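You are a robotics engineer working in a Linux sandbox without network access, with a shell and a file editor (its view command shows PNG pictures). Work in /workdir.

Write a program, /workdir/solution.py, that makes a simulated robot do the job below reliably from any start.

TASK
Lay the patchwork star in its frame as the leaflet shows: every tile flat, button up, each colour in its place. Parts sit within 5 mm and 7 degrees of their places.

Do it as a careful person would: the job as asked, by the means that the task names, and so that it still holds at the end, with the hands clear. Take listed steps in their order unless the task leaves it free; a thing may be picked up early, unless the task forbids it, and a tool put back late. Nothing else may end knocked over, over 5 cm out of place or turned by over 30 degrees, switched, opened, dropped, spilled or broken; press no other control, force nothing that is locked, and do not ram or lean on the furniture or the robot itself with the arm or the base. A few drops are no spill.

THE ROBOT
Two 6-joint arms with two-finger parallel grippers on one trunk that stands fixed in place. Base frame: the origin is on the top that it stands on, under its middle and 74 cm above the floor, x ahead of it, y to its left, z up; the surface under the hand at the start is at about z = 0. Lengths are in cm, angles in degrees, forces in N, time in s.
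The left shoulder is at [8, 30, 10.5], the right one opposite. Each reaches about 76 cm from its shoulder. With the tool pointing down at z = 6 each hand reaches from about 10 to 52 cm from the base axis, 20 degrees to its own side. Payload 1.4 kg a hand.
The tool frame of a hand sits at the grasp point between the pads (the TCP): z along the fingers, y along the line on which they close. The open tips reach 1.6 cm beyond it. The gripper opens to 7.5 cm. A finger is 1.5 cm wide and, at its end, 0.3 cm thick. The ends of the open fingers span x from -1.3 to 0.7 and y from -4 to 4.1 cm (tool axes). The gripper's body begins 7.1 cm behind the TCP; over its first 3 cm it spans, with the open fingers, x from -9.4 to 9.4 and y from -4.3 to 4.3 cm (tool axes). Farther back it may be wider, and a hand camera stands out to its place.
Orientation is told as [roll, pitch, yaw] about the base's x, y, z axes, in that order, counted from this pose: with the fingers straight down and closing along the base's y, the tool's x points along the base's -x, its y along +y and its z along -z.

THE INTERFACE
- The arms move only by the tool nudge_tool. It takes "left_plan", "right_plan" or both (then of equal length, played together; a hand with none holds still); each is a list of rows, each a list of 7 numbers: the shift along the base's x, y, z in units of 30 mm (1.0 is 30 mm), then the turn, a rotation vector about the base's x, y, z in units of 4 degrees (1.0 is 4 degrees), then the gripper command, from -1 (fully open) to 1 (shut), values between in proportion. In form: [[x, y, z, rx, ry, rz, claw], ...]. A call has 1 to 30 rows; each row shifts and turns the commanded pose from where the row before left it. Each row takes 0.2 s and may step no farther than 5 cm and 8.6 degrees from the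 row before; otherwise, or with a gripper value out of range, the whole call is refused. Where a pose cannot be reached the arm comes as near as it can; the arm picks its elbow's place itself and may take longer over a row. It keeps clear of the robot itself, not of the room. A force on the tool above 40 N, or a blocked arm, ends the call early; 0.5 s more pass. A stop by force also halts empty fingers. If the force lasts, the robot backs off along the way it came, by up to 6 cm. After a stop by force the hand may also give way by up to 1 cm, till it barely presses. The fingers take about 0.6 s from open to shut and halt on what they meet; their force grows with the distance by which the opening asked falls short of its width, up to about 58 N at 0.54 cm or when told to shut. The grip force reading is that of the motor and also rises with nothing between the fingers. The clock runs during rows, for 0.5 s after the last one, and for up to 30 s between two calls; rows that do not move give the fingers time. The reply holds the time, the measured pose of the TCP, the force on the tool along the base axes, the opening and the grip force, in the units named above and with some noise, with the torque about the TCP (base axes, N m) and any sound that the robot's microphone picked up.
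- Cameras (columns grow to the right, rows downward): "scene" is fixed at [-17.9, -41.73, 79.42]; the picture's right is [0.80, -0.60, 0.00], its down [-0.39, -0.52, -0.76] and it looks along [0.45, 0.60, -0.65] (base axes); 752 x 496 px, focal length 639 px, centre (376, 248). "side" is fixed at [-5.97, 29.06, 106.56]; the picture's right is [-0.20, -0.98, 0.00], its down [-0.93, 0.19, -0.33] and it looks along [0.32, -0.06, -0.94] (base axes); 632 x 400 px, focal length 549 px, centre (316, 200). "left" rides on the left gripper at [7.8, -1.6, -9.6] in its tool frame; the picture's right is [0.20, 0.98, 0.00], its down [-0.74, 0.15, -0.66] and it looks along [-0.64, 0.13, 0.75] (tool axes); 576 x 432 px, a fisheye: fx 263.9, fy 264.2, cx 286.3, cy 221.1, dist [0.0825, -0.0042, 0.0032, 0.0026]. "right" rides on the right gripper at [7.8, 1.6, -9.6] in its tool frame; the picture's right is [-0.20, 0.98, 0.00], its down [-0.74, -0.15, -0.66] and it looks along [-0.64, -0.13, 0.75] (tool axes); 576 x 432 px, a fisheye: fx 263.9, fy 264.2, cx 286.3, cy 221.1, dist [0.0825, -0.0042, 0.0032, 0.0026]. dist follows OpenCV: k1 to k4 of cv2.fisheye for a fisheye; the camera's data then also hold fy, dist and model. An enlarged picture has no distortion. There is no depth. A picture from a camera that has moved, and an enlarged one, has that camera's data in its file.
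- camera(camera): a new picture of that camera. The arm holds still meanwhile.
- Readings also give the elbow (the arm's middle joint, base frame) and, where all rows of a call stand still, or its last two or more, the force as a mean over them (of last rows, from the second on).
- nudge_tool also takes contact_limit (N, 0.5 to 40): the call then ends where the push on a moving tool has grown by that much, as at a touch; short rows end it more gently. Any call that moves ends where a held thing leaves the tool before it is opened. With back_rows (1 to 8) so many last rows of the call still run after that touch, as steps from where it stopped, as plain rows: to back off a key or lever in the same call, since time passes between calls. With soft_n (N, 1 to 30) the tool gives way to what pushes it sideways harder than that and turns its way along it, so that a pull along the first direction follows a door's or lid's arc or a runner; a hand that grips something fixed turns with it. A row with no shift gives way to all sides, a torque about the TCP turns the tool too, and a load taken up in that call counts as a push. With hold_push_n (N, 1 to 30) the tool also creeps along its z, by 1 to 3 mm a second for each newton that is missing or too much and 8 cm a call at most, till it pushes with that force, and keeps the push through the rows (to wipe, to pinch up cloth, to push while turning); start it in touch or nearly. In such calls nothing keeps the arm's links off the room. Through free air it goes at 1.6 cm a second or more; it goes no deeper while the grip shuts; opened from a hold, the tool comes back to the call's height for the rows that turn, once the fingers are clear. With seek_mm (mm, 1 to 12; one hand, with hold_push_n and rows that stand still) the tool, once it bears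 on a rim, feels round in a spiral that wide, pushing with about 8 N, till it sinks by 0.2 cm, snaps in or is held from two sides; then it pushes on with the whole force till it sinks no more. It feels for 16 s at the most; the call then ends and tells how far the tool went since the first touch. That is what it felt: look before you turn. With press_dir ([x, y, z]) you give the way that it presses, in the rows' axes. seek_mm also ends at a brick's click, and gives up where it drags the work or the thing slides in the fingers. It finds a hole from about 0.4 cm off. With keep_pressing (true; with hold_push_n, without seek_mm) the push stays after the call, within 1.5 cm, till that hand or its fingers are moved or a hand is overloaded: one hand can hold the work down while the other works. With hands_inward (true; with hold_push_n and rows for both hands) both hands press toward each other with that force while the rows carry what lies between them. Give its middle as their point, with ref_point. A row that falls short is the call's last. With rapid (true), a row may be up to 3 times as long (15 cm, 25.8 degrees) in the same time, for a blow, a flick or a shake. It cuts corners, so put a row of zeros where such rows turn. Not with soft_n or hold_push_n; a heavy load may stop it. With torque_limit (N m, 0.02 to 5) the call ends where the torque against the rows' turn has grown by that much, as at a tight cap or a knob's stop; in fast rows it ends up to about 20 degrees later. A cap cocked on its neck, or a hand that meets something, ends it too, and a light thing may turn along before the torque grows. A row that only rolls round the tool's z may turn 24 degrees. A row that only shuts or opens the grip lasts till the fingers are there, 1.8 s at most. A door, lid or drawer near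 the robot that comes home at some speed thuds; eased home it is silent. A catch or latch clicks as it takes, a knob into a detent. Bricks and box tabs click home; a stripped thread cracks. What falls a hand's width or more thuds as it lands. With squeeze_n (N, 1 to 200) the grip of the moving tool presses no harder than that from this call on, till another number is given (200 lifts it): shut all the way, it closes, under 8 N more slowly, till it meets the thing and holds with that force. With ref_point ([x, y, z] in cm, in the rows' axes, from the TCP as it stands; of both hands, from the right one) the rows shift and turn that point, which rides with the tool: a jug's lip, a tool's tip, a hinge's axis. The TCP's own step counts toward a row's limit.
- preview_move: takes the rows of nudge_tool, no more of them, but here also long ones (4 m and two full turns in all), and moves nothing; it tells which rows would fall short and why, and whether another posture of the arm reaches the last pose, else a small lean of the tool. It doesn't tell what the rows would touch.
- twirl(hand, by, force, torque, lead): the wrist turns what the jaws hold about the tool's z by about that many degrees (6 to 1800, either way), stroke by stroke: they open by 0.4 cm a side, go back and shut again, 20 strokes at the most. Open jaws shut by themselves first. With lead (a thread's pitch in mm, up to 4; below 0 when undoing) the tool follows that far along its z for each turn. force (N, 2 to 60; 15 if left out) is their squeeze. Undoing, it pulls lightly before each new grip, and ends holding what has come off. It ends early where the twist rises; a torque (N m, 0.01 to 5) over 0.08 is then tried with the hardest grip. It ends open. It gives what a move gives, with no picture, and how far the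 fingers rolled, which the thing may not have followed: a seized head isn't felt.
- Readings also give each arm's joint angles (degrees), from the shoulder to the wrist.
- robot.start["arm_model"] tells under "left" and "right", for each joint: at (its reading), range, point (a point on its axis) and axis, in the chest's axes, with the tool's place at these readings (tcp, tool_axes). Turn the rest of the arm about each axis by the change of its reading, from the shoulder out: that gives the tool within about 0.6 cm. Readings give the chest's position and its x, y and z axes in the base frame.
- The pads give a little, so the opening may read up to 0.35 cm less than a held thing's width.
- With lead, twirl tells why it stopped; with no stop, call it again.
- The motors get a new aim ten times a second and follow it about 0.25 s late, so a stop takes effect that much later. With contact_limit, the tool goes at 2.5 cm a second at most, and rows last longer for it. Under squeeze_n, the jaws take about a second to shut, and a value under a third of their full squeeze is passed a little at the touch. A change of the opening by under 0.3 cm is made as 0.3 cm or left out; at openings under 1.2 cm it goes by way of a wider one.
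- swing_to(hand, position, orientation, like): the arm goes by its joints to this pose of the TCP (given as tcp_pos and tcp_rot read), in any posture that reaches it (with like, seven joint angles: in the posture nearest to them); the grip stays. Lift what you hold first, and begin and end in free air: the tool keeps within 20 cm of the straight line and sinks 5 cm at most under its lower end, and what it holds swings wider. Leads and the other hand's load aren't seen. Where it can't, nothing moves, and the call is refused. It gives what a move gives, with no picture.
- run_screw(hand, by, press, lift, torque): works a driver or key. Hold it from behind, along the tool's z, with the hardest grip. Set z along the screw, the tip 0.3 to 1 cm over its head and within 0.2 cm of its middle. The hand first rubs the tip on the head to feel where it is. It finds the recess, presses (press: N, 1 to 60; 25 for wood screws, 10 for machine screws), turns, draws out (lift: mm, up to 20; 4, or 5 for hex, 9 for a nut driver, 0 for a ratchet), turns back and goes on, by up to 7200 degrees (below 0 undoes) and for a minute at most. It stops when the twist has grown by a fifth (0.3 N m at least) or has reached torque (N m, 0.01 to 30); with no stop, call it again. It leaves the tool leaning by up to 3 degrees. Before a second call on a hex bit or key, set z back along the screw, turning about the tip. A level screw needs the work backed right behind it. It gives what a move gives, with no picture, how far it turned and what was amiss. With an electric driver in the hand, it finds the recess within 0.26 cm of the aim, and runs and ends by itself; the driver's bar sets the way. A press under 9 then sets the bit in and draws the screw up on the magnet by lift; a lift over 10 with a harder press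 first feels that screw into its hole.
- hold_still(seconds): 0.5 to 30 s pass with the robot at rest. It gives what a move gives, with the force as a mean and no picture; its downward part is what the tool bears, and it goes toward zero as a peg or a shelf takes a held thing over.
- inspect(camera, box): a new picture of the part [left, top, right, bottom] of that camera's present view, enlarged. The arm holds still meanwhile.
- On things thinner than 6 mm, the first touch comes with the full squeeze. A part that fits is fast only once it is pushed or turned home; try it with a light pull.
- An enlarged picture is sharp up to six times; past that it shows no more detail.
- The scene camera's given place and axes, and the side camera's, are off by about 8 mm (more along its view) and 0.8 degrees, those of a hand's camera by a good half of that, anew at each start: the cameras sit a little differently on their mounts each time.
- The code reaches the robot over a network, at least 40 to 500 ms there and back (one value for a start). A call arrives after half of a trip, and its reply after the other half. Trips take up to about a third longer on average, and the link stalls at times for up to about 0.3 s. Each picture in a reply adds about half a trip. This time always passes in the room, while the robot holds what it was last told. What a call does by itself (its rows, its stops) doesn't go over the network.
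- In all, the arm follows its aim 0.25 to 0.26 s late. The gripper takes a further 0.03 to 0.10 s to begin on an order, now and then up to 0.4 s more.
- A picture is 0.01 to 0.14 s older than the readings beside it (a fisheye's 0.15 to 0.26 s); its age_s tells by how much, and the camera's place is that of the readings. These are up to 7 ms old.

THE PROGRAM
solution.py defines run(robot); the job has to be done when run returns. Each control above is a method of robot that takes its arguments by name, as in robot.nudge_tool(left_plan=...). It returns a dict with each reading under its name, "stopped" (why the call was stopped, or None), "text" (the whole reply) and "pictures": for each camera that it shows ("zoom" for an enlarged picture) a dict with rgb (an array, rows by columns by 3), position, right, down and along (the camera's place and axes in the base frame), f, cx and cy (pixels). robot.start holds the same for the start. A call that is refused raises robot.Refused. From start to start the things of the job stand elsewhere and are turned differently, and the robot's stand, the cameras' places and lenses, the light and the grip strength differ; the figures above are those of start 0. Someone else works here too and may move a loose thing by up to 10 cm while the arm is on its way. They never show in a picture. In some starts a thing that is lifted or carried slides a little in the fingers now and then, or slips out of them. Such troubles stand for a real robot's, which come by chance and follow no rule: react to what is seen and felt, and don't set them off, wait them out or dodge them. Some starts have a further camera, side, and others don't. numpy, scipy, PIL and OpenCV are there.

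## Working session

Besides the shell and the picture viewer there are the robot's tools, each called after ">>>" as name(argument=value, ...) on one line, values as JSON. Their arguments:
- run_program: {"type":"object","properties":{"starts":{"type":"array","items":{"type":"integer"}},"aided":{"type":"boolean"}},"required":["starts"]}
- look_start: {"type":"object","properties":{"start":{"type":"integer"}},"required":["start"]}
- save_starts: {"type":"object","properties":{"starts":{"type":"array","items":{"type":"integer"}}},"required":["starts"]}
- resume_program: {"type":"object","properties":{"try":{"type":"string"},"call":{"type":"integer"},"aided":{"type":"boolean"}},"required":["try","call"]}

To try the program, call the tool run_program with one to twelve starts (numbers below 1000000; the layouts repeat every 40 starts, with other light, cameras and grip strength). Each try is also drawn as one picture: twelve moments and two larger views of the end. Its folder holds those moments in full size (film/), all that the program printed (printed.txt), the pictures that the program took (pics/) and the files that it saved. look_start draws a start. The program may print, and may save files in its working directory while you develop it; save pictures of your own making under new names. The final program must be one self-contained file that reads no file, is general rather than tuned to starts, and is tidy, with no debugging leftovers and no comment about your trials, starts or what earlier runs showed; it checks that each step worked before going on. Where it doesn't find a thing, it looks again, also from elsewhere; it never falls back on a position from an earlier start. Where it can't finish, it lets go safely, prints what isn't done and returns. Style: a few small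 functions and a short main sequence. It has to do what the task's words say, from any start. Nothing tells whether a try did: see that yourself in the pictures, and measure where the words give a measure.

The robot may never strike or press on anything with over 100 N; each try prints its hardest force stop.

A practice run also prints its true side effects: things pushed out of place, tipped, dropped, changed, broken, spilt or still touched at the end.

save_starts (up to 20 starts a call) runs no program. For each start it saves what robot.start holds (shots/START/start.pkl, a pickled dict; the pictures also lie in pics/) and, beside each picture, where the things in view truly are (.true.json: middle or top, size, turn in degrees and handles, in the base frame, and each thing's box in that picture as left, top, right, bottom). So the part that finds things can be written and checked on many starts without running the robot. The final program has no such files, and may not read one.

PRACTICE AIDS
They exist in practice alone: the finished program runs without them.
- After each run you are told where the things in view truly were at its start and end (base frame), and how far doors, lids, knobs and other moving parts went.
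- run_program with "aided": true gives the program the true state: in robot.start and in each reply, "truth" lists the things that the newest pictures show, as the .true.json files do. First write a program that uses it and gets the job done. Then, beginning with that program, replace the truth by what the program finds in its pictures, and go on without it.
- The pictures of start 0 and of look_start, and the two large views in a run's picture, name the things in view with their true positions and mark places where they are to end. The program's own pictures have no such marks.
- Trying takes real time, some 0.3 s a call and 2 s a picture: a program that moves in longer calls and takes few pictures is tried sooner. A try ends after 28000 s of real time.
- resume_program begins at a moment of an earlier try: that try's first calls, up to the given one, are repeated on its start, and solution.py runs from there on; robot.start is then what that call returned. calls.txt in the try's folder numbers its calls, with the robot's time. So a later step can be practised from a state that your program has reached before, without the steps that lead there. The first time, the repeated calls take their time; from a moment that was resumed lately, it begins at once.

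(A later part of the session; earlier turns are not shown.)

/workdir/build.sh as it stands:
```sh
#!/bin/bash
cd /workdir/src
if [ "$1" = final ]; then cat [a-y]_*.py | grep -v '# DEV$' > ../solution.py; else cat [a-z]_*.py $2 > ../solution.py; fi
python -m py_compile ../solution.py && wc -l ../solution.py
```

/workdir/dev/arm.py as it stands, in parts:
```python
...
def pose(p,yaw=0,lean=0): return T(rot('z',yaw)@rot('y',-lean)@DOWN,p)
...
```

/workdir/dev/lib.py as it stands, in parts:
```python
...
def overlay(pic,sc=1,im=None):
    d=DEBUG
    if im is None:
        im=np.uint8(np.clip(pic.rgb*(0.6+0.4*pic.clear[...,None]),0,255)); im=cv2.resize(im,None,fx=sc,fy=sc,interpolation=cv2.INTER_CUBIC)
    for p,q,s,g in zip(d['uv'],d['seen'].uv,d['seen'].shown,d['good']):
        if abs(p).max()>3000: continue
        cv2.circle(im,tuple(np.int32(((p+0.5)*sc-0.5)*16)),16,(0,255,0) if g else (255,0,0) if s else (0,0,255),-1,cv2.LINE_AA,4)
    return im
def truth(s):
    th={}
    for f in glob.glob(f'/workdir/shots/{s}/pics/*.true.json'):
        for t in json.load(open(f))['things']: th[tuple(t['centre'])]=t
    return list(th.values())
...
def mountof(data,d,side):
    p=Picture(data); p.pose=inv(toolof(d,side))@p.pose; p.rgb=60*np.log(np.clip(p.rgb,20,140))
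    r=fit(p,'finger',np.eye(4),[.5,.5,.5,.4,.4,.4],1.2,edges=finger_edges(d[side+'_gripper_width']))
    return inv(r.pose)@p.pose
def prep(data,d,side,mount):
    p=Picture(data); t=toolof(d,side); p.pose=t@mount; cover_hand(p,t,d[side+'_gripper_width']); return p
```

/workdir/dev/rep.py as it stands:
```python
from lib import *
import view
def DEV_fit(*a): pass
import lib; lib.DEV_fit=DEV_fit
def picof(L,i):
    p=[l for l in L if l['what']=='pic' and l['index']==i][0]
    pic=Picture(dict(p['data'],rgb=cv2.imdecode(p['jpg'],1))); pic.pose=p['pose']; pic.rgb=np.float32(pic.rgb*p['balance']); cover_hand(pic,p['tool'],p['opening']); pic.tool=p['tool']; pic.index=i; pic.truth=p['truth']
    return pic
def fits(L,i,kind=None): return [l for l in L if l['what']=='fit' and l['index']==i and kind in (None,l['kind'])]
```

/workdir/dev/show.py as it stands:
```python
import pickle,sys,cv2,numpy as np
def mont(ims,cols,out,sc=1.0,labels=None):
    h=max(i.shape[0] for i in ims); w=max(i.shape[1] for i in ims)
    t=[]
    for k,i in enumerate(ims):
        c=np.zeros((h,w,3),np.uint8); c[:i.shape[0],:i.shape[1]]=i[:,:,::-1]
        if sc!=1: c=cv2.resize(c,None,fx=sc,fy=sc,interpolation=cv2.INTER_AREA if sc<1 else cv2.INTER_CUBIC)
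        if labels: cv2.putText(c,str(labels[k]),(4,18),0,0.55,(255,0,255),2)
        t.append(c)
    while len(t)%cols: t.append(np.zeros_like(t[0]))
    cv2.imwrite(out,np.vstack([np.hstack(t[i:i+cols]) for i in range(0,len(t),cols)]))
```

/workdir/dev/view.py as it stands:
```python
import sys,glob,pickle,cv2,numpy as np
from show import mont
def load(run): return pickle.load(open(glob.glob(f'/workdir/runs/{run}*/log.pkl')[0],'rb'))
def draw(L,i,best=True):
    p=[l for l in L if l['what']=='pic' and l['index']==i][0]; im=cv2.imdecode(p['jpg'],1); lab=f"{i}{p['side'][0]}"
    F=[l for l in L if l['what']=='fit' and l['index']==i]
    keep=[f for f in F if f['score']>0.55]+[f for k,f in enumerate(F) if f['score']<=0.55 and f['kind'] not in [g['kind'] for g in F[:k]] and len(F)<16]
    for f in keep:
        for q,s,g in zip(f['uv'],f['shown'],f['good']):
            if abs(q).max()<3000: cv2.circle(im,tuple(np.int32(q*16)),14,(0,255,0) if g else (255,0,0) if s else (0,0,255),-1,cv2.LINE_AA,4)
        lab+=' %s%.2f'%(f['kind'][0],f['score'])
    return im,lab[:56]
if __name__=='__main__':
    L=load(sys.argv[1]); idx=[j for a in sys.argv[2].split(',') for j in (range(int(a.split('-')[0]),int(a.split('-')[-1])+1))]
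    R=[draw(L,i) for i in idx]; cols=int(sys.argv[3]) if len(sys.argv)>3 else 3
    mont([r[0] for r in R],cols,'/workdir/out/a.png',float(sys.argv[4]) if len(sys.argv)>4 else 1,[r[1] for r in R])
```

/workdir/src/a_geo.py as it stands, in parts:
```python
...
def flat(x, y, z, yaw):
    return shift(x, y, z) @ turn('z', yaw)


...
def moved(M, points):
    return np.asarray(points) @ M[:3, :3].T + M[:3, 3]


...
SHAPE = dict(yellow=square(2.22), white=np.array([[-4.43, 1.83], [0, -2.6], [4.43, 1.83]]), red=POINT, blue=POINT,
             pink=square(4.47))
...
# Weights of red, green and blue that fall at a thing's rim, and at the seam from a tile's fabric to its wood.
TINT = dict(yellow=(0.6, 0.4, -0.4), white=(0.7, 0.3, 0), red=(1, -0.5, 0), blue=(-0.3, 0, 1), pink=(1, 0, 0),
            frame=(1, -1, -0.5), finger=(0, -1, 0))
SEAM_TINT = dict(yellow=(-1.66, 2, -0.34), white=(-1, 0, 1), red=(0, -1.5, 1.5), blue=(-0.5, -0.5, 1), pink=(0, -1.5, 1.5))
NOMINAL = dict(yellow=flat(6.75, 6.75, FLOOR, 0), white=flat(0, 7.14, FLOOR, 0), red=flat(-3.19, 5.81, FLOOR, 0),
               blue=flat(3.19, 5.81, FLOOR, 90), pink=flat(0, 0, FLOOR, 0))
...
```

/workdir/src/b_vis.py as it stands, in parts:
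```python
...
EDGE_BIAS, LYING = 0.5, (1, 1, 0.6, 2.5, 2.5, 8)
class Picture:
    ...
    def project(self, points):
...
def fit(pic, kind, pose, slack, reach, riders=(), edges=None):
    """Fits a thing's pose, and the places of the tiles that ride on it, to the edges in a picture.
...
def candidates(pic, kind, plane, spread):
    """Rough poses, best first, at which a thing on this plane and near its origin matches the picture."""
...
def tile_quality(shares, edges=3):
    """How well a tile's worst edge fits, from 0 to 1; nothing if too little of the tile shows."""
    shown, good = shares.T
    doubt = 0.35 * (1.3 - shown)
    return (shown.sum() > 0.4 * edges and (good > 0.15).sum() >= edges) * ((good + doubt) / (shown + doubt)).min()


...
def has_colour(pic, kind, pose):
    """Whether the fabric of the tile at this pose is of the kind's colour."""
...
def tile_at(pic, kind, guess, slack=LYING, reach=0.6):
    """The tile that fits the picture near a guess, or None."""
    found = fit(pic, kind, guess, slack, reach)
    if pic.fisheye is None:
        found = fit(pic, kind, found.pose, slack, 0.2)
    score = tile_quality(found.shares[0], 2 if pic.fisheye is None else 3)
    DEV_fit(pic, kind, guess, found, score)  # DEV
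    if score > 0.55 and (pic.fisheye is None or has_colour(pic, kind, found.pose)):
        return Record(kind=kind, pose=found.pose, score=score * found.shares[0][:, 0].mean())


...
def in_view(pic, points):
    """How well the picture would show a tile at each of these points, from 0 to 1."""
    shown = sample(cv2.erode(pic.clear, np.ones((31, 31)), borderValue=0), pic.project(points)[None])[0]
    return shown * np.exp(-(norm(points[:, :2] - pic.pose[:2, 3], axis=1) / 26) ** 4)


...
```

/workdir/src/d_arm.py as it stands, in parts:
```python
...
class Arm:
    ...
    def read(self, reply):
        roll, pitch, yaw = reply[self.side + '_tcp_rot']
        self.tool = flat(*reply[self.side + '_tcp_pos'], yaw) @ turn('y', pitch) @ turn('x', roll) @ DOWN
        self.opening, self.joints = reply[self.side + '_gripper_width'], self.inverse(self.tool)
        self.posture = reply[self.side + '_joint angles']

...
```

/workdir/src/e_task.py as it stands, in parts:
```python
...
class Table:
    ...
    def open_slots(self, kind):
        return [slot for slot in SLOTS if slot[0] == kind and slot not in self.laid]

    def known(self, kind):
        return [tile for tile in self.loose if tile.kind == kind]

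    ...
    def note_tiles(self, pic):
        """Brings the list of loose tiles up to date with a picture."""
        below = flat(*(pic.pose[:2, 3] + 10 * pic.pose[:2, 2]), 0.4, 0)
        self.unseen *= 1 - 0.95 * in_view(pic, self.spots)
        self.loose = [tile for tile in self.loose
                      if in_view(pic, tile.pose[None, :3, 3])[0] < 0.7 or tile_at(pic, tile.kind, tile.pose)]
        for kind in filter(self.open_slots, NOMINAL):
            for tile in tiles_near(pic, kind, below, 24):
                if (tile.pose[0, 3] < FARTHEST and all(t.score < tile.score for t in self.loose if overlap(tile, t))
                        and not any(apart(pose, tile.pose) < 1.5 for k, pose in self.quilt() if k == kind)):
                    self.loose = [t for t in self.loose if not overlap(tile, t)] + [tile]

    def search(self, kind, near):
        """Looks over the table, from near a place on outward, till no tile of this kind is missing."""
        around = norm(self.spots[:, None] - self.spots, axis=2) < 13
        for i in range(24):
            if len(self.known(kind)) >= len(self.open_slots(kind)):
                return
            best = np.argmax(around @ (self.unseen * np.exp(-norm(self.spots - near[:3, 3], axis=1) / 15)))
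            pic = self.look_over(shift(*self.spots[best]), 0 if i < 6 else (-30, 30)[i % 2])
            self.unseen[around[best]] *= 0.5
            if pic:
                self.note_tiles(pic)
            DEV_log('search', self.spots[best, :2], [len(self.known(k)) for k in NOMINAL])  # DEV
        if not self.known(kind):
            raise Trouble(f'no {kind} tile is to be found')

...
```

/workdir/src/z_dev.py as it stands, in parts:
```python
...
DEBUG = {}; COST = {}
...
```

```bash
cd /workdir/dev; python view.py mock 224,225,226,229,186,187 3 0.8; python - <<'E'
from rep import *
L=view.load('mock')
for i in (225,229,187): 
    for f in fits(L,i)[:2]: print(i,f['shares'][0].T.ravel())
E
grep -n -E "seat|search" ../runs/mock/log.txt | tail -50
```

```text
225 [0.18 0.54 1.   0.18 0.33 1.  ]
229 [0.18 0.54 1.   0.18 0.12 0.94]
229 [0.18 0.54 1.   0.18 0.12 0.94]
187 [0.65 1.   0.47 0.65 1.   0.41]
93:[251 p80 t439] search [  8. -68.] [0, 0, 2, 4, 1]
94:[255 p81 t448] search [44. 16.] [0, 0, 2, 4, 1]
95:[259 p82 t457] search [ 44. -48.] [0, 0, 2, 4, 1]
96:[264 p83 t469] search [ 0. 44.] [0, 0, 2, 4, 1]
97:[269 p84 t483] search [44. -8.] [0, 0, 2, 4, 1]
98:[273 p85 t492] search [36. 52.] [0, 0, 2, 4, 1]
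99:[277 p86 t500] search [ 20. -20.] [0, 0, 2, 4, 1]
100:[280 p87 t507] search [ -4. -16.] [0, 0, 2, 4, 1]
101:[284 p88 t521] search [ 32. -64.] [0, 0, 2, 4, 1]
102:[288 p89 t528] search [20. 40.] [0, 0, 2, 4, 1]
103:[291 p90 t535] search [20.  8.] [0, 0, 2, 4, 1]
104:[295 p91 t545] search [20. 68.] [0, 0, 2, 4, 1]
105:[299 p92 t555] search [ 44. -16.] [0, 0, 2, 4, 1]
106:[303 p93 t565] search [  0. -64.] [0, 0, 2, 4, 1]
107:[306 p94 t569] search [ 28. -72.] [0, 0, 2, 4, 1]
108:[310 p95 t578] search [44. 28.] [0, 0, 2, 4, 1]
109:[313 p96 t584] search [12. 20.] [0, 0, 2, 4, 1]
110:[317 p97 t596] search [ 0. 68.] [0, 0, 2, 4, 1]
111:[322 p98 t611] search [ -4. -44.] [0, 0, 2, 4, 1]
112:[327 p99 t625] search [40. 60.] [0, 0, 2, 4, 1]
122:[347 p107 t655] seat ('red', 3) [-0.12  0.25 -0.03  0.1   0.09 -0.02]
124:[354 p109 t666] search [ 44. -36.] [0, 0, 2, 4, 1]
125:[359 p110 t680] search [-8.  4.] [0, 0, 2, 4, 1]
126:[364 p111 t696] search [-4. 40.] [0, 0, 2, 4, 1]
127:[368 p112 t708] search [  4. -72.] [0, 0, 2, 4, 1]
128:[372 p113 t716] search [16. 36.] [0, 0, 2, 4, 1]
129:[376 p114 t723] search [ 36. -64.] [0, 0, 1, 4, 1]
130:[379 p115 t727] search [ 16. -36.] [0, 0, 2, 4, 1]
131:[383 p116 t736] search [40.  0.] [0, 0, 2, 4, 1]
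132:[387 p117 t744] search [36. 64.] [0, 0, 2, 4, 1]
133:[391 p118 t752] search [12. 20.] [0, 0, 2, 4, 1]
134:[395 p119 t762] search [ 36. -68.] [0, 0, 2, 4, 1]
135:[398 p120 t766] search [ -4. -64.] [0, 0, 2, 4, 1]
136:[403 p121 t781] search [ -4. -16.] [0, 0, 2, 4, 1]
137:[409 p122 t799] search [-4. 20.] [0, 0, 2, 4, 1]
138:[413 p123 t810] search [44. 48.] [0, 0, 2, 4, 1]
139:[416 p124 t816] search [44.  4.] [0, 0, 2, 4, 1]
140:[420 p125 t826] search [ 20. -16.] [0, 0, 2, 4, 1]
141:[424 p126 t837] search [ 0. 68.] [0, 0, 2, 4, 1]
142:[427 p127 t843] search [32. 72.] [0, 0, 2, 4, 1]
143:[431 p128 t851] search [ 44. -60.] [0, 0, 3, 4, 1]
152:[449 p135 t877] seat ('red', 2) [-0.12  0.27 -0.    0.28  0.12  0.12]
162:[471 p143 t910] seat ('red', 1) [-0.09  0.38  0.13 -1.02 -0.25  0.37]
172:[494 p151 t946] seat ('red', 0) [-0.14  0.26 -0.04  0.13  0.13 -0.13]
183:[517 p160 t981] seat ('blue', 0) [ 0.27 -0.11  0.01 -0.11  0.04 -0.06]
194:[540 p169 t1014] seat ('blue', 1) [ 0.49  0.03  0.31  0.15  1.16 -0.45]
201:[552 p175 t1027] seat ('blue', 1) [ 0.5   0.03  0.33  0.1   1.07 -0.52]
208:[564 p181 t1040] seat ('blue', 1) [ 0.48  0.05  0.34  0.06  1.11 -0.54]
215:[576 p187 t1053] seat ('blue', 1) [ 0.49  0.04  0.34  0.01  1.17 -0.53]
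225:[606 p194 t1102] seat ('blue', 1) [ 0.44 -0.09  0.13  0.99  1.05  0.07]
```

View /workdir/out/a.png

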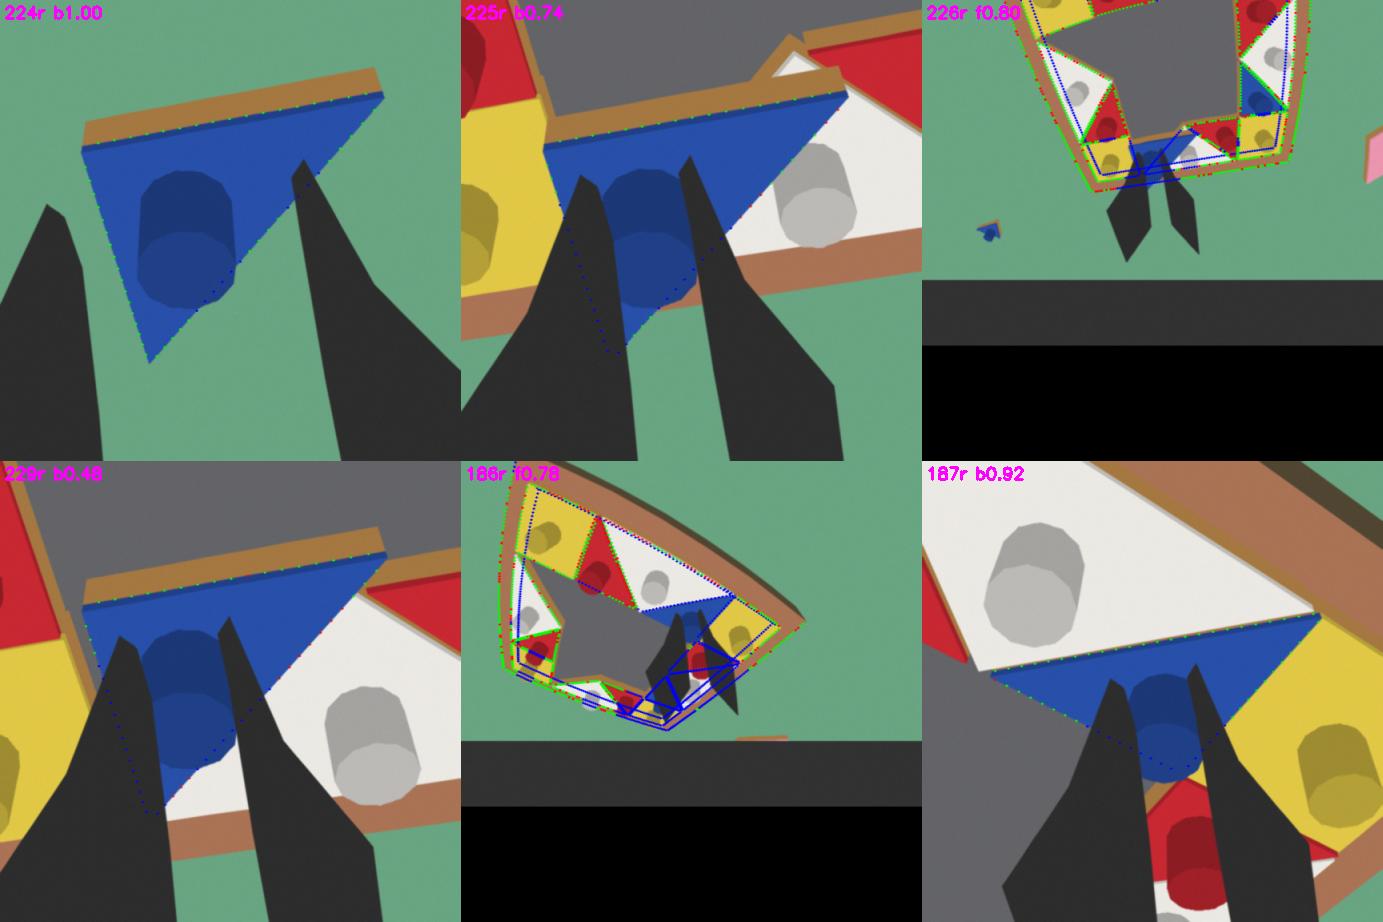

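```bash
cd /workdir/src; python - <<'E'
s=open('a_geo.py').read()
s=s.replace("white=(0.7, 0.3, 0), red=(1, -0.5, 0), blue=(-0.3, 0, 1), pink=(1, 0, 0),\n            frame","white=(0.3, 0.2, 0.5), red=(1, -0.85, 0), blue=(-0.75, 0, 1),\n            pink=(0.55, 0, 0.45), frame")
open('a_geo.py','w').write(s)
E
cd ../dev; cat > t8.py <<'E'
from rep import *
import sys
R=[]
for s in range(int(sys.argv[1]),40,2):
    d=pickle.load(open(f'/workdir/shots/{s}/start.pkl','rb')); T=truth(s)
    for side in ('left','right'):
        data=d['pictures'][side]; pic=prep(data,d,side,mountof(data,d,side)); grey=np.median(pic.rgb[375:400,240:330],axis=(0,1)); pic.rgb=np.float32(pic.rgb*grey.mean()/grey)
        below=flat(*(pic.pose[:2,3]+10*pic.pose[:2,2]),.4,0)
        def crop(p):
            u,v=np.int32(pic.project(np.array(p,float))); im=cv2.copyMakeBorder(overlay(pic) if 0 else np.uint8(np.clip(pic.rgb,0,255)),200,200,200,200,0); return im[max(v+150,0):v+250,max(u+150,0):u+250]
        for k in NOMINAL:
            C=[]
            for g in candidates(pic,k,below,24):
                f=fit(pic,k,g,LYING,.6)
                if f.pose[0,3]<51.5: C.append(dict(s=s,side=side,kind=k,pose=f.pose,sh=f.shares[0],col=has_colour(pic,k,f.pose),im=crop(f.pose[:3,3]),bias=DEBUG['bias'],
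                    d=min([norm(moved(f.pose,[*(SHAPE[k].max(0)+SHAPE[k].min(0))/2,0])[:2]-t['centre'][:2]) for t in T if t['name'].startswith(k)]+[99])))
            R+=C
            for t in T:
                if t['name'].startswith(k): R.append(dict(truth=1,s=s,kind=k,view=in_view(pic,np.array([t['centre']])*[1,1,.3])[0],C=[c for c in C if norm(c['pose'][:2,3]-t['centre'][:2])<3.2],im=crop(t['centre']) if in_view(pic,np.array([t['centre']]))[0]>0 else None))
pickle.dump(R,open(f'../out/t8_{sys.argv[1]}.pkl','wb'))
E
cat > t8b.py <<'E'
from rep import *
R=pickle.load(open('../out/t8_0.pkl','rb'))+pickle.load(open('../out/t8_1.pkl','rb'))
q=lambda c: tile_quality(c['sh'])*c['col']
ims=[];lab=[]; B=[0,.01,.3,.35,.4,.45,.5,.55,.6,.7,.8,1.01]; print(B)
for k in NOMINAL:
    T=[r for r in R if 'truth' in r and r['kind']==k and r['view']>.6]; F=[r for r in R if 'truth' not in r and r['kind']==k and r['d']>3.5]
    best=lambda t:max([q(c) for c in t['C']]+[0])
    print(k,len(T),np.histogram([best(t) for t in T],B)[0],'false',np.histogram([q(c) for c in F],B)[0], 'z',np.percentile([c['pose'][2,3] for t in T for c in t['C'] if q(c)>.6] or [0],[5,50,95]))
    for t in sorted(T,key=best)[:6]: ims.append(t['im']); lab.append('%d%sT%.2f'%(t['s'],k[0],best(t)))
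    for c in sorted(F,key=q)[-8:]: ims.append(c['im']); lab.append('%d%sF%.2f'%(c['s'],k[0],q(c)))
mont([i if i is not None and i.size else np.zeros((100,100,3),np.uint8) for i in ims],14,'../out/a.png',1.1,lab)
E
export OMP_NUM_THREADS=1; python t8.py 0 & python t8.py 1; wait; python t8b.py
```

```text
Still running in the background as job /tmp/bash_jobs.1000/a69ff025caf4 (pid 2717).
```

View /workdir/out/a.png

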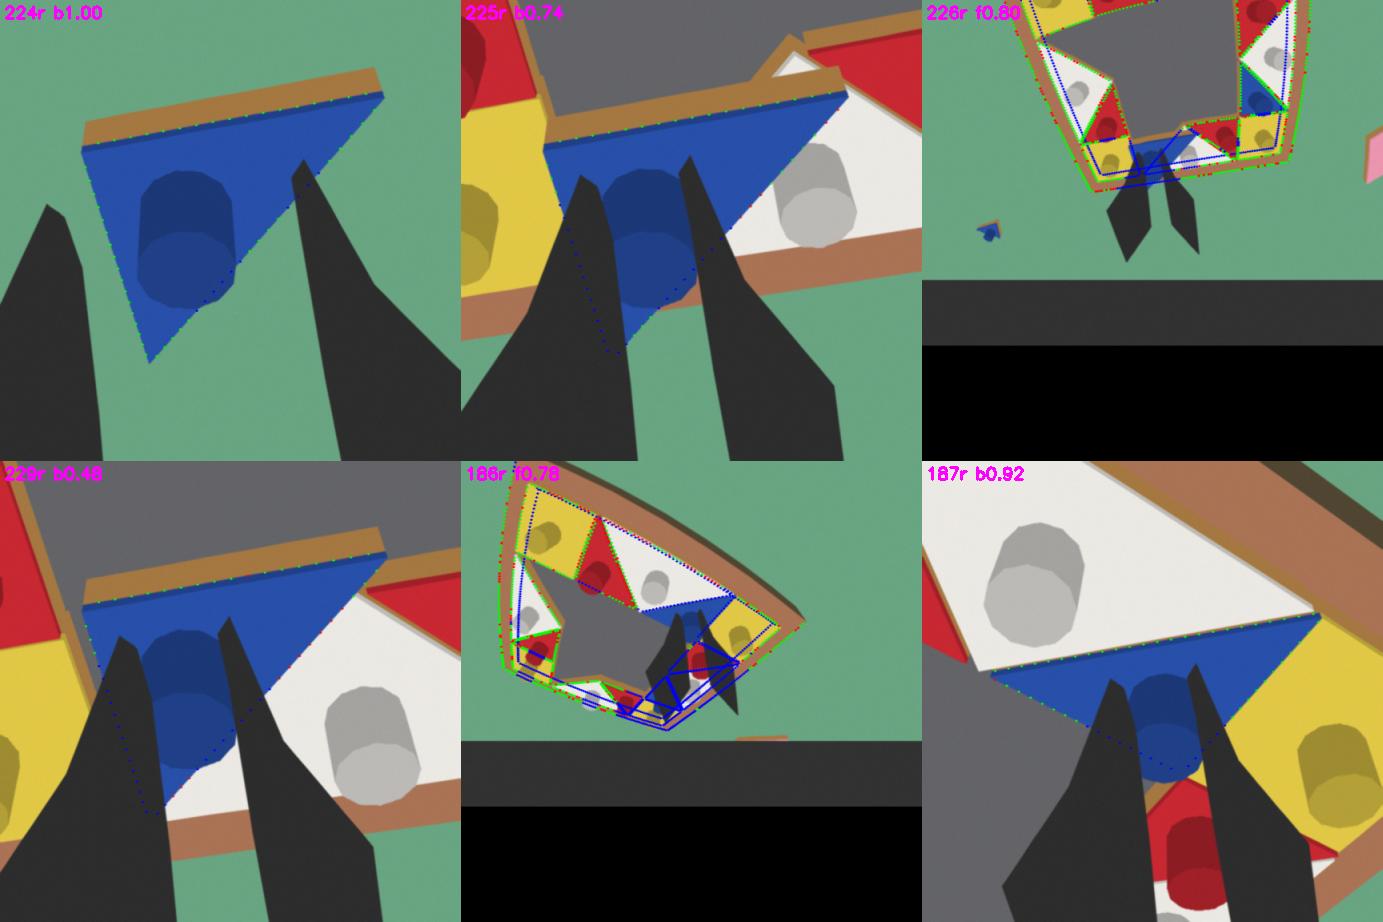

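```bash
ps aux --sort=-%mem | head -5; free -m; cat /tmp/bash_jobs.1000/a69ff025caf4/std*
```

```text
USER       PID %CPU %MEM    VSZ   RSS TTY      STAT START   TIME COMMAND
root         1  0.3  0.3  65200 13012 ?        S<Ll Dec26   0:26 /process_api --firecracker-init --addr 0.0.0.0:2024 --max-ws-buffer-size 32768 --block-local-connections --log-vsock-port 5002 --control-vsock-port 5001 --listen-vsock-port 2024 --tcp-readiness-only --auth-required
               total        used        free      shared  buff/cache   available
Mem:            3984        3895          89          13          34          83
Swap:              0           0           0Shell command timed out.
Tool interaction exceeded 880.0 seconds.
```

```bash

```

```text
(no output)
```

```bash
pkill -f t8.py; cd /workdir/dev; sed -i 's/max(u+150,0):u+250\]$/max(u+150,0):u+250].copy()/' t8.py; grep -n "copy()" t8.py | cut -c1-60; grep -n "TINT = " -A2 ../src/a_geo.py; export OMP_NUM_THREADS=1; ulimit -v 3000000; timeout 400 python t8.py 0 & timeout 400 python t8.py 1; wait; python t8b.py
```

```text
10:            u,v=np.int32(pic.project(np.array(p,float)));
92:TINT = dict(yellow=(0.6, 0.4, -0.4), white=(0.3, 0.2, 0.5), red=(1, -0.85, 0), blue=(-0.75, 0, 1),
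93-            pink=(0.55, 0, 0.45), frame=(1, -1, -0.5), finger=(0, -1, 0))
94:SEAM_TINT = dict(yellow=(-1.66, 2, -0.34), white=(-1, 0, 1), red=(0, -1.5, 1.5), blue=(-0.5, -0.5, 1), pink=(0, -1.5, 1.5))
95-
96-NOMINAL = dict(yellow=flat(6.75, 6.75, FLOOR, 0), white=flat(0, 7.14, FLOOR, 0), red=flat(-3.19, 5.81, FLOOR, 0),
[0, 0.01, 0.3, 0.35, 0.4, 0.45, 0.5, 0.55, 0.6, 0.7, 0.8, 1.01]
yellow 9 [0 0 0 0 0 0 0 0 0 0 9] false [228   4   0   1   0   0   0   1   5   4  55] z [0.27 0.43 0.49]
white 37 [ 4  0  0  0  0  0  0  0  0  2 31] false [659  15   6   4   2   0   0   0   0   0   0] z [-0.05  0.41  0.67]
red 61 [ 4  0  0  0  1  0  2  1  5 16 32] false [112   0   0   1   0   0   0   0   0   0   0] z [0.12 0.42 0.58]
blue 51 [ 3  0  0  0  0  0  2  2  6 20 18] false [11  0  0  0  0  0  0  0  0  0  0] z [0.15 0.3  0.43]
pink 26 [ 0  0  0  0  0  0  0  0  0  0 26] false [197  20   3   5   0   0   0   0   1   0   0] z [0.06 0.39 0.69]
```

View /workdir/out/a.png

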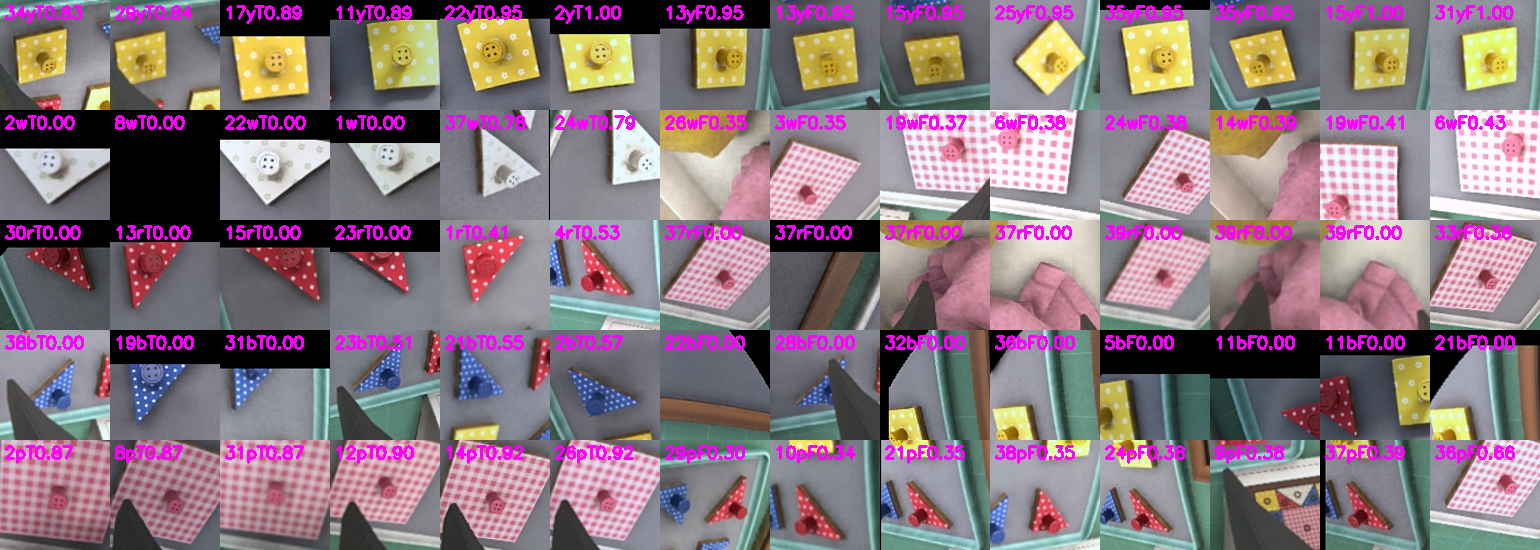

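```bash
cd /workdir/src; sed -i 's/if score > 0.55 and/if score > 0.5 and/' b_vis.py; python - <<'E'
s=open('e_task.py').read()
s=s.replace("if len(self.known(kind)) >= len(self.open_slots(kind)):","if len(self.known(kind)) >= (len(self.open_slots(kind)) if i < 8 else 1):")
s=s.replace("1 - 0.95 * in_view","1 - 0.9 * in_view")
open('e_task.py','w').write(s)
E
cd /workdir; ./build.sh dev; timeout 300 python dev/mock.py 6; grep -c search runs/mock/log.txt; tail -8 runs/mock/log.txt
```

```text
982 ../solution.py
real 53 cpu 68 sim 751.0000000000167 {'nudge_tool': (278, 0), 'preview_move': (27, 0), 'camera': (87, 6), 'inspect': (87, 6)} from 02:03:22
verdict [0.34 0.26]
8
[457 p168 t711] still 0.63
[458 p169 t711] held [ 0.19 -0.1  -2.41 -1.05  2.61 44.89] 0.39
[461 p170 t715] still 0.61
[462 p171 t715] held [ 0.3   0.01 -2.74 -0.    0.01 44.94] 0.50
[468 p172 t724] held [ 0.29  0.   -2.73  0.22  0.24 44.96] 0.76
[469 p173 t724] still 0.89
[469 p173 t724] seat ('pink', 0) [ 0.1   0.12 -0.07  0.17  0.12 -0.07]
[473 p174 t730] laid b0:0.6/0.9[ 0.26 -0.07 -0.15] b1:0.8/0.9[ 0.25 -0.13 -0.  ] p0:0.8/0.9[ 0.05  0.13 -0.08]
```

>>> run_program(starts=[6,0], aided=true)

```text
start 6: the program ran to its end; ended at 750 s after 524 calls; force stops 0; side effects: none; picture: runs/009_start6/film.png
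truly, at the start (base frame, cm): patchwork frame middle [24.9, -1.3, 1.0], turned -89.0 degrees; pink centre tile middle [38.0, 25.0, 1.7], turned -87.0 degrees; red point tile middle [19.7, -21.4, 1.7], turned -177.0 degrees; red point tile middle [26.9, -36.6, 1.7], turned -94.0 degrees; red point tile middle [34.1, -29.0, 1.7], turned 2.0 degrees; red point tile middle [41.3, -21.4, 1.7], turned 88.0 degrees; blue point tile middle [19.7, -29.0, 1.7], turned -87.0 degrees; blue point tile middle [26.9, -21.4, 1.7], turned -4.0 degrees; blue point tile middle [34.1, -36.6, 1.7], turned 92.0 degrees; blue point tile middle [41.3, -29.0, 1.7], turned 178.0 degrees; white triangle tile middle [20.0, 31.0, 1.7], turned -87.0 degrees; white triangle tile middle [4.3, 16.1, 1.2], turned 80.0 degrees; white triangle tile middle [27.5, 31.0, 1.7], turned -88.0 degrees; white triangle tile middle [24.0, 20.4, 1.7], turned -1.0 degrees; yellow corner tile middle [19.7, -36.6, 1.7], turned -87.0 degrees; yellow corner tile middle [26.9, -29.0, 1.7], turned -94.0 degrees
truly, at the end (base frame, cm): patchwork frame middle [24.9, -1.3, 1.0], turned -89.0 degrees; pink centre tile middle [38.0, 25.0, 1.7], turned -87.0 degrees; red point tile middle [19.7, -21.4, 1.7], turned -177.0 degrees; red point tile middle [26.9, -36.6, 1.7], turned -94.0 degrees; red point tile middle [34.1, -29.0, 1.7], turned 2.0 degrees; red point tile middle [41.3, -21.4, 1.7], turned 88.0 degrees; blue point tile middle [19.7, -29.0, 1.7], turned -87.0 degrees; blue point tile middle [26.9, -21.4, 1.7], turned -4.0 degrees; blue point tile middle [34.1, -36.6, 1.7], turned 92.0 degrees; blue point tile middle [41.3, -29.0, 1.7], turned 178.0 degrees; white triangle tile middle [18.5, -1.6, 2.4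], turned -89.0 degrees; white triangle tile middle [4.3, 16.1, 1.2], turned 80.0 degrees; white triangle tile middle [24.7, 5.5, 2.4], turned -179.0 degrees; white triangle tile middle [25.2, -8.1, 2.4], turned 1.0 degrees; yellow corner tile middle [31.6, 5.6, 2.4], turned 91.0 degrees; yellow corner tile middle [18.4, -8.1, 2.4], turned 4.0 degrees
[188 p57 t310] TROUBLE the yellow tile does not go into its place
[356 p91 t548] TROUBLE a white tile is out of reach
[398 p94 t598] TROUBLE a white tile is out of reach
[440 p97 t646] TROUBLE a white tile is out of reach
[482 p100 t694] TROUBLE a white tile is out of reach
[524 p103 t743] TROUBLE a white tile is out of reach
Not done: a white tile is out of reach. Still open: ['white', 'red', 'red', 'red', 'red', 'blue', 'blue', 'blue', 'blue', 'pink']
real 1195 cpu 53 sim 742.7 {'nudge_tool': (245, 851), 'preview_move': (177, 107), 'camera': (57, 106), 'inspect': (45, 79)} from 02:04:56

start 0: the program ran to its end; ended at 402 s after 307 calls; force stops 0; side effects: none; picture: runs/009_start0/film.png
truly, at the start (base frame, cm): patchwork frame middle [28.8, 23.3, 1.0], turned -177.0 degrees; pink centre tile middle [43.0, 50.0, 1.7], turned -87.0 degrees; red point tile middle [24.7, 3.6, 1.7], turned -177.0 degrees; red point tile middle [31.9, -11.6, 1.7], turned -94.0 degrees; red point tile middle [39.1, -4.0, 1.7], turned 2.0 degrees; red point tile middle [46.3, 3.6, 1.7], turned 88.0 degrees; blue point tile middle [24.7, -4.0, 1.7], turned -87.0 degrees; blue point tile middle [31.9, 3.6, 1.7], turned -4.0 degrees; blue point tile middle [39.1, -11.6, 1.7], turned 92.0 degrees; blue point tile middle [46.3, -4.0, 1.7], turned 178.0 degrees; white triangle tile middle [12.0, 56.2, 1.2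], turned -19.0 degrees; white triangle tile middle [11.9, 41.4, 1.2], turned 179.0 degrees; white triangle tile middle [32.5, 56.0, 1.7], turned -88.0 degrees; white triangle tile middle [32.5, 44.0, 1.7], turned -92.0 degrees; yellow corner tile middle [24.7, -11.6, 1.7], turned -87.0 degrees; yellow corner tile middle [31.9, -4.0, 1.7], turned -94.0 degrees
truly, at the end (base frame, cm): patchwork frame middle [28.9, 23.3, 1.0], turned -176.0 degrees; pink centre tile middle [43.0, 50.0, 1.7], turned -87.0 degrees; red point tile middle [24.7, 3.6, 1.7], turned -177.0 degrees; red point tile middle [31.9, -11.6, 1.7], turned -94.0 degrees; red point tile middle [39.1, -4.0, 1.7], turned 2.0 degrees; red point tile middle [46.3, 3.6, 1.7], turned 88.0 degrees; blue point tile middle [24.7, -4.0, 1.7], turned -87.0 degrees; blue point tile middle [31.9, 3.6, 1.7], turned -4.0 degrees; blue point tile middle [39.1, -11.6, 1.7], turned 92.0 degrees; blue point tile middle [46.3, -4.0, 1.7], turned 178.0 degrees; white triangle tile middle [22.1, 22.8, 2.4], turned -86.0 degrees; white triangle tile middle [11.9, 41.4, 1.2], turned 179.0 degrees; white triangle tile middle [32.5, 56.0, 1.7], turned -88.0 degrees; white triangle tile middle [28.4, 29.8, 2.4], turned -177.0 degrees; yellow corner tile middle [35.2, 30.5, 2.4], turned -87.0 degrees; yellow corner tile middle [21.7, 29.7, 2.4], turned 4.0 degrees
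[13 p5 t23] TROUBLE the yellow tile is no longer where it lay
[223 p63 t364] TROUBLE the left arm was held up (None)
[244 p64 t371] TROUBLE a white tile is out of reach
[264 p65 t379] TROUBLE a white tile is out of reach
[284 p66 t386] TROUBLE a white tile is out of reach
[306 p67 t392] TROUBLE a white tile is out of reach
Not done: a white tile is out of reach. Still open: ['white', 'white', 'red', 'red', 'red', 'red', 'blue', 'blue', 'blue', 'blue', 'pink']
real 638 cpu 31 sim 401.4 {'nudge_tool': (149, 445), 'preview_move': (91, 55), 'camera': (36, 58), 'inspect': (30, 48), 'swing_to': (1, 0)} from 02:04:59
```

```bash
cd /workdir; cut -c1-170 runs/009_start6/log.txt | head -110
```

```text
[7 p3 t12] search [24.  0.] [1, 0, 0, 0, 0]
[11 p4 t25] search [ 36. -16.] [3, 0, 2, 2, 0]
[15 p5 t38] search [12. 16.] [3, 4, 2, 2, 0]
[19 p6 t51] search [ 16. -20.] [4, 4, 4, 4, 0]
[20 p6 t51] plan ('yellow', 1) right 0.01 lean 0 [ 41.43 -36.63   0.57  -2.17] [-14.58   0.04  -5.88]
[22 p7 t59] hover [ 41.5  -36.77   0.34  -1.33  -0.04  -2.4 ] 0.79 bias 0.01
[24 p8 t62] pregrasp [ 41.47 -36.69   0.28  -1.05  -0.82  -2.04] 0.72 bias -0.01
[30 p9 t76] held [ 0.25  0.01 -2.6  -0.91  0.5  15.36] 0.62
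[31 p10 t76] still 0.65
[32 p11 t76] held [ 0.13  0.04 -2.48 -1.09  1.16 14.66] 0.70
[35 p12 t81] still 0.72
[43 p13 t94] held [ 0.22 -0.   -2.59 -0.23  0.28 14.91] 0.70
[44 p14 t94] still 0.80
[44 p14 t94] seat ('yellow', 1) [ 0.05 -0.14  0.02  0.76 -1.02 -0.08]
[48 p15 t100] laid y1:1.0/1.0[-0.01 -0.15  0.05]
[49 p15 t100] plan ('yellow', 3) right 0.02 lean 0 [ 34.28 -21.38   0.46 -88.25] [-20.58  -0.16  12.9 ]
[51 p16 t106] hover [ 34.32 -21.32   0.39  -0.14  -0.18 -88.2 ] 0.95 bias 0.01
[53 p17 t108] pregrasp [ 34.21 -21.2    0.36   0.22  -0.6  -88.04] 0.66 bias -0.00
[59 p18 t120] held [   0.38   -0.01   -2.63   -0.07   -0.23 -119.78] 0.74
[60 p19 t120] still 0.76
[63 p20 t124] still 0.80
[71 p21 t137] held [   0.39   -0.     -2.64    0.04    0.16 -119.8 ] 0.74
[72 p22 t137] still 0.78
[72 p22 t137] seat ('yellow', 3) [ 0.    0.03 -0.01 -0.77  0.26  0.08]
[76 p23 t143] laid y1:0.3/0.5[ 0.01 -0.2  -0.11] y3:0.9/0.9[ 0.04 -0.02  0.16]
[77 p23 t143] plan ('yellow', 2) right 0.06 lean 0 [ 27.21 -28.71   0.5   85.79] [-23.6    0.53 -18.66]
[79 p24 t148] hover [ 27.11 -29.17   0.36  -0.84   0.87  85.37] 1.00 bias 0.00
[81 p25 t151] pregrasp [ 27.04 -29.26   0.27  -1.21  -0.01  85.56] 0.58 bias -0.01
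[87 p26 t165] held [  0.19   0.05  -2.5   -0.01   1.64 104.27] 0.58
[88 p27 t165] still 0.72
[91 p28 t169] still 0.76
[98 p29 t179] held [  0.28   0.02  -2.6    0.62   2.18 104.56] 0.68
[99 p30 t179] still 0.66
[100 p31 t179] held [  0.27   0.03  -2.59   0.55   2.22 104.58] 0.62
[100 p31 t179] seat ('yellow', 2) [-0.22 -0.02  0.15  0.15 -0.29 -0.02]
[104 p32 t186] laid y1:0.0/0.0[ 0.01 -0.2  -0.11] y3:0.8/0.9[ 0.04 -0.02  0.16] y2:0.9/1.0[-0.21  0.08  0.06]
[106 p32 t186] plan ('yellow', 0) right 0.35 lean 0 [  19.93  -36.17    0.48 -177.36] [-19.37   0.76 -50.51]
[109 p33 t195] hover [  19.57  -37.21    0.38   -1.37    0.66 -177.61] 0.84 bias 0.01
[112 p34 t199] pregrasp [  19.51  -37.05    0.36   -0.68   -1.9  -177.4 ] 0.68 bias -0.00
[119 p35 t218] held [  0.35   0.02  -2.68   0.49   0.06 -89.76] 0.68
[120 p36 t218] still 0.79
[124 p37 t224] still 0.79
[133 p38 t238] held [  0.35   0.02  -2.68   0.32  -0.11 -89.71] 0.72
[134 p39 t238] still 0.64
[135 p40 t238] held [  0.35   0.02  -2.68   0.35  -0.1  -89.75] 0.72
[135 p40 t238] seat ('yellow', 0) [ 0.24  0.44  0.65  0.81 -0.49  0.42]
[138 p41 t243] held [  0.35   0.02  -2.68   0.45  -0.09 -89.76] 0.72
[139 p42 t243] still 0.74
[141 p43 t246] still 0.64
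[142 p44 t246] held [  0.35   0.02  -2.68   0.4   -0.11 -89.74] 0.72
[151 p45 t260] held [  0.34   0.01  -2.68  -0.02  -0.07 -89.69] 0.72
[152 p46 t260] still 0.69
[153 p47 t260] held [  0.34   0.01  -2.68  -0.01  -0.01 -89.7 ] 0.72
[153 p47 t260] seat ('yellow', 0) [ 0.38  0.56  0.72  0.63 -1.05  0.12]
[156 p48 t266] held [  0.33   0.02  -2.68   0.01   0.11 -89.69] 0.72
[157 p49 t266] still 0.88
[160 p50 t270] still 0.79
[169 p51 t284] held [  0.31   0.01  -2.67  -0.7    0.57 -89.37] 0.72
[170 p52 t284] still 0.78
[170 p52 t284] seat ('yellow', 0) [ 0.38  0.37  0.65  0.27 -0.56  0.15]
[173 p53 t289] held [  0.3    0.01  -2.68  -0.89   0.85 -89.25] 0.72
[174 p54 t289] still 0.90
[177 p55 t293] still 0.88
[186 p56 t307] held [  0.32   0.01  -2.68  -0.31   0.29 -89.3 ] 0.72
[187 p57 t307] still 0.73
[187 p57 t307] seat ('yellow', 0) [ 0.19  0.4   0.58  1.36 -0.18  0.24]
[188 p57 t310] TROUBLE the yellow tile does not go into its place
[202 p57 t337] plan ('yellow', 0) right 0.33 lean 0 [  19.49  -36.99    0.33 -177.5 ] [-19.62  -1.1  -49.68]
[204 p58 t340] hover [  19.49  -37.04    0.4    -1.42    0.81 -177.65] 0.73 bias 0.01
[206 p59 t342] pregrasp [  19.5   -36.96    0.39   -0.82   -1.93 -177.51] 0.68 bias -0.00
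[213 p60 t361] held [  0.31   0.02  -2.8    0.81  -0.19 -89.9 ] 0.74
[214 p61 t361] still 0.75
[218 p62 t367] still 0.75
[227 p63 t381] held [  0.33   0.02  -2.81   0.88  -0.71 -90.05] 0.74
[228 p64 t381] still 0.67
[229 p65 t381] held [  0.34   0.02  -2.81   0.86  -0.73 -90.06] 0.74
[229 p65 t381] seat ('yellow', 0) [ 0.03  0.08  0.18  0.22 -0.18 -0.17]
[233 p66 t388] laid y3:0.0/0.0[ 0.04 -0.02  0.16] y2:0.0/0.0[-0.21  0.08  0.06] y0:0.9/0.9[ 0.02  0.02 -0.1 ]
[236 p66 t397] plan ('white', 0) left 0.07 lean 0 [26.96 32.63  0.72 94.69] [-22.5    1.12  24.04]
[238 p67 t400] hover [27.12 31.28  0.09  2.49  0.14 94.81] 1.00 bias -0.01
[241 p68 t404] pregrasp [27.16 31.23  0.18  2.68 -0.14 94.63] 0.69 bias 0.02
[246 p69 t416] held [ 0.24  0.04 -2.69  0.03 -0.35 60.25] 0.76
[247 p70 t416] still 0.89
[250 p71 t421] still 0.85
[259 p72 t436] held [ 0.26  0.06 -2.63 -0.51  1.11 59.96] 0.69
[260 p73 t436] still 0.73
[260 p73 t436] seat ('white', 0) [-0.08 -0.08 -0.09  0.36  1.85 -0.19]
[264 p74 t442] laid y2:0.8/0.9[-0.22  0.1  -0.11] y0:0.6/0.6[-0.02  0.06 -0.16] w0:0.9/1.0[-0.21  0.06 -0.07]
[265 p74 t442] plan ('white', 2) left 0.13 lean 0 [  24.27   21.35    0.64 -178.69] [-22.29   0.22 -27.73]
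[267 p75 t446] hover [  24.17   20.62    0.29   -0.77    2.59 -178.27] 1.00 bias -0.00
[270 p76 t450] pregrasp [  24.08   20.39    0.36   -0.83    2.67 -178.63] 0.70 bias 0.02
[275 p77 t462] held [   0.22    0.04   -2.69    0.19    0.14 -119.7 ] 0.66
[276 p78 t462] still 0.86
[279 p79 t466] still 0.97
[289 p80 t482] held [   0.23    0.05   -2.71    0.13    0.14 -119.55] 0.71
[290 p81 t482] still 0.94
[290 p81 t482] seat ('white', 2) [-0.19  0.06  0.02  0.28 -0.18  0.02]
[294 p82 t488] laid y0:0.9/1.0[-0.    0.02  0.05] w0:0.4/0.5[-0.15  0.04  0.1 ] w2:0.8/0.9[-0.12  0.03  0.19]
[295 p82 t488] plan ('white', 1) left 0.34 lean 0 [19.4  32.24  0.64 95.67] [-16.29   0.95 -61.97]
[297 p83 t496] hover [19.33 31.54  0.36  2.3  -0.2  95.89] 1.00 bias 0.01
[300 p84 t500] pregrasp [19.5  31.48  0.35  2.5  -0.49 95.92] 0.55 bias 0.01
[306 p85 t515] held [  0.22   0.05  -2.75   0.32  -0.32 164.82] 0.68
[307 p86 t515] still 0.61
[308 p87 t515] held [  0.22   0.05  -2.76   0.78  -0.27 164.85] 0.71
[311 p88 t520] still 0.79
[319 p89 t533] held [  0.27   0.03  -2.81   1.2    0.36 164.95] 0.67
[320 p90 t533] still 0.82
[320 p90 t533] seat ('white', 1) [-0.18 -0.34 -0.02  0.76 -0.65  0.61]
[324 p91 t539] laid w0:1.0/1.0[-0.19  0.05  0.14] w2:0.2/0.3[-0.12  0.03  0.19] w1:0.9/0.9[-0.07 -0.25  0.28]
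[356 p91 t548] TROUBLE a white tile is out of reach
```

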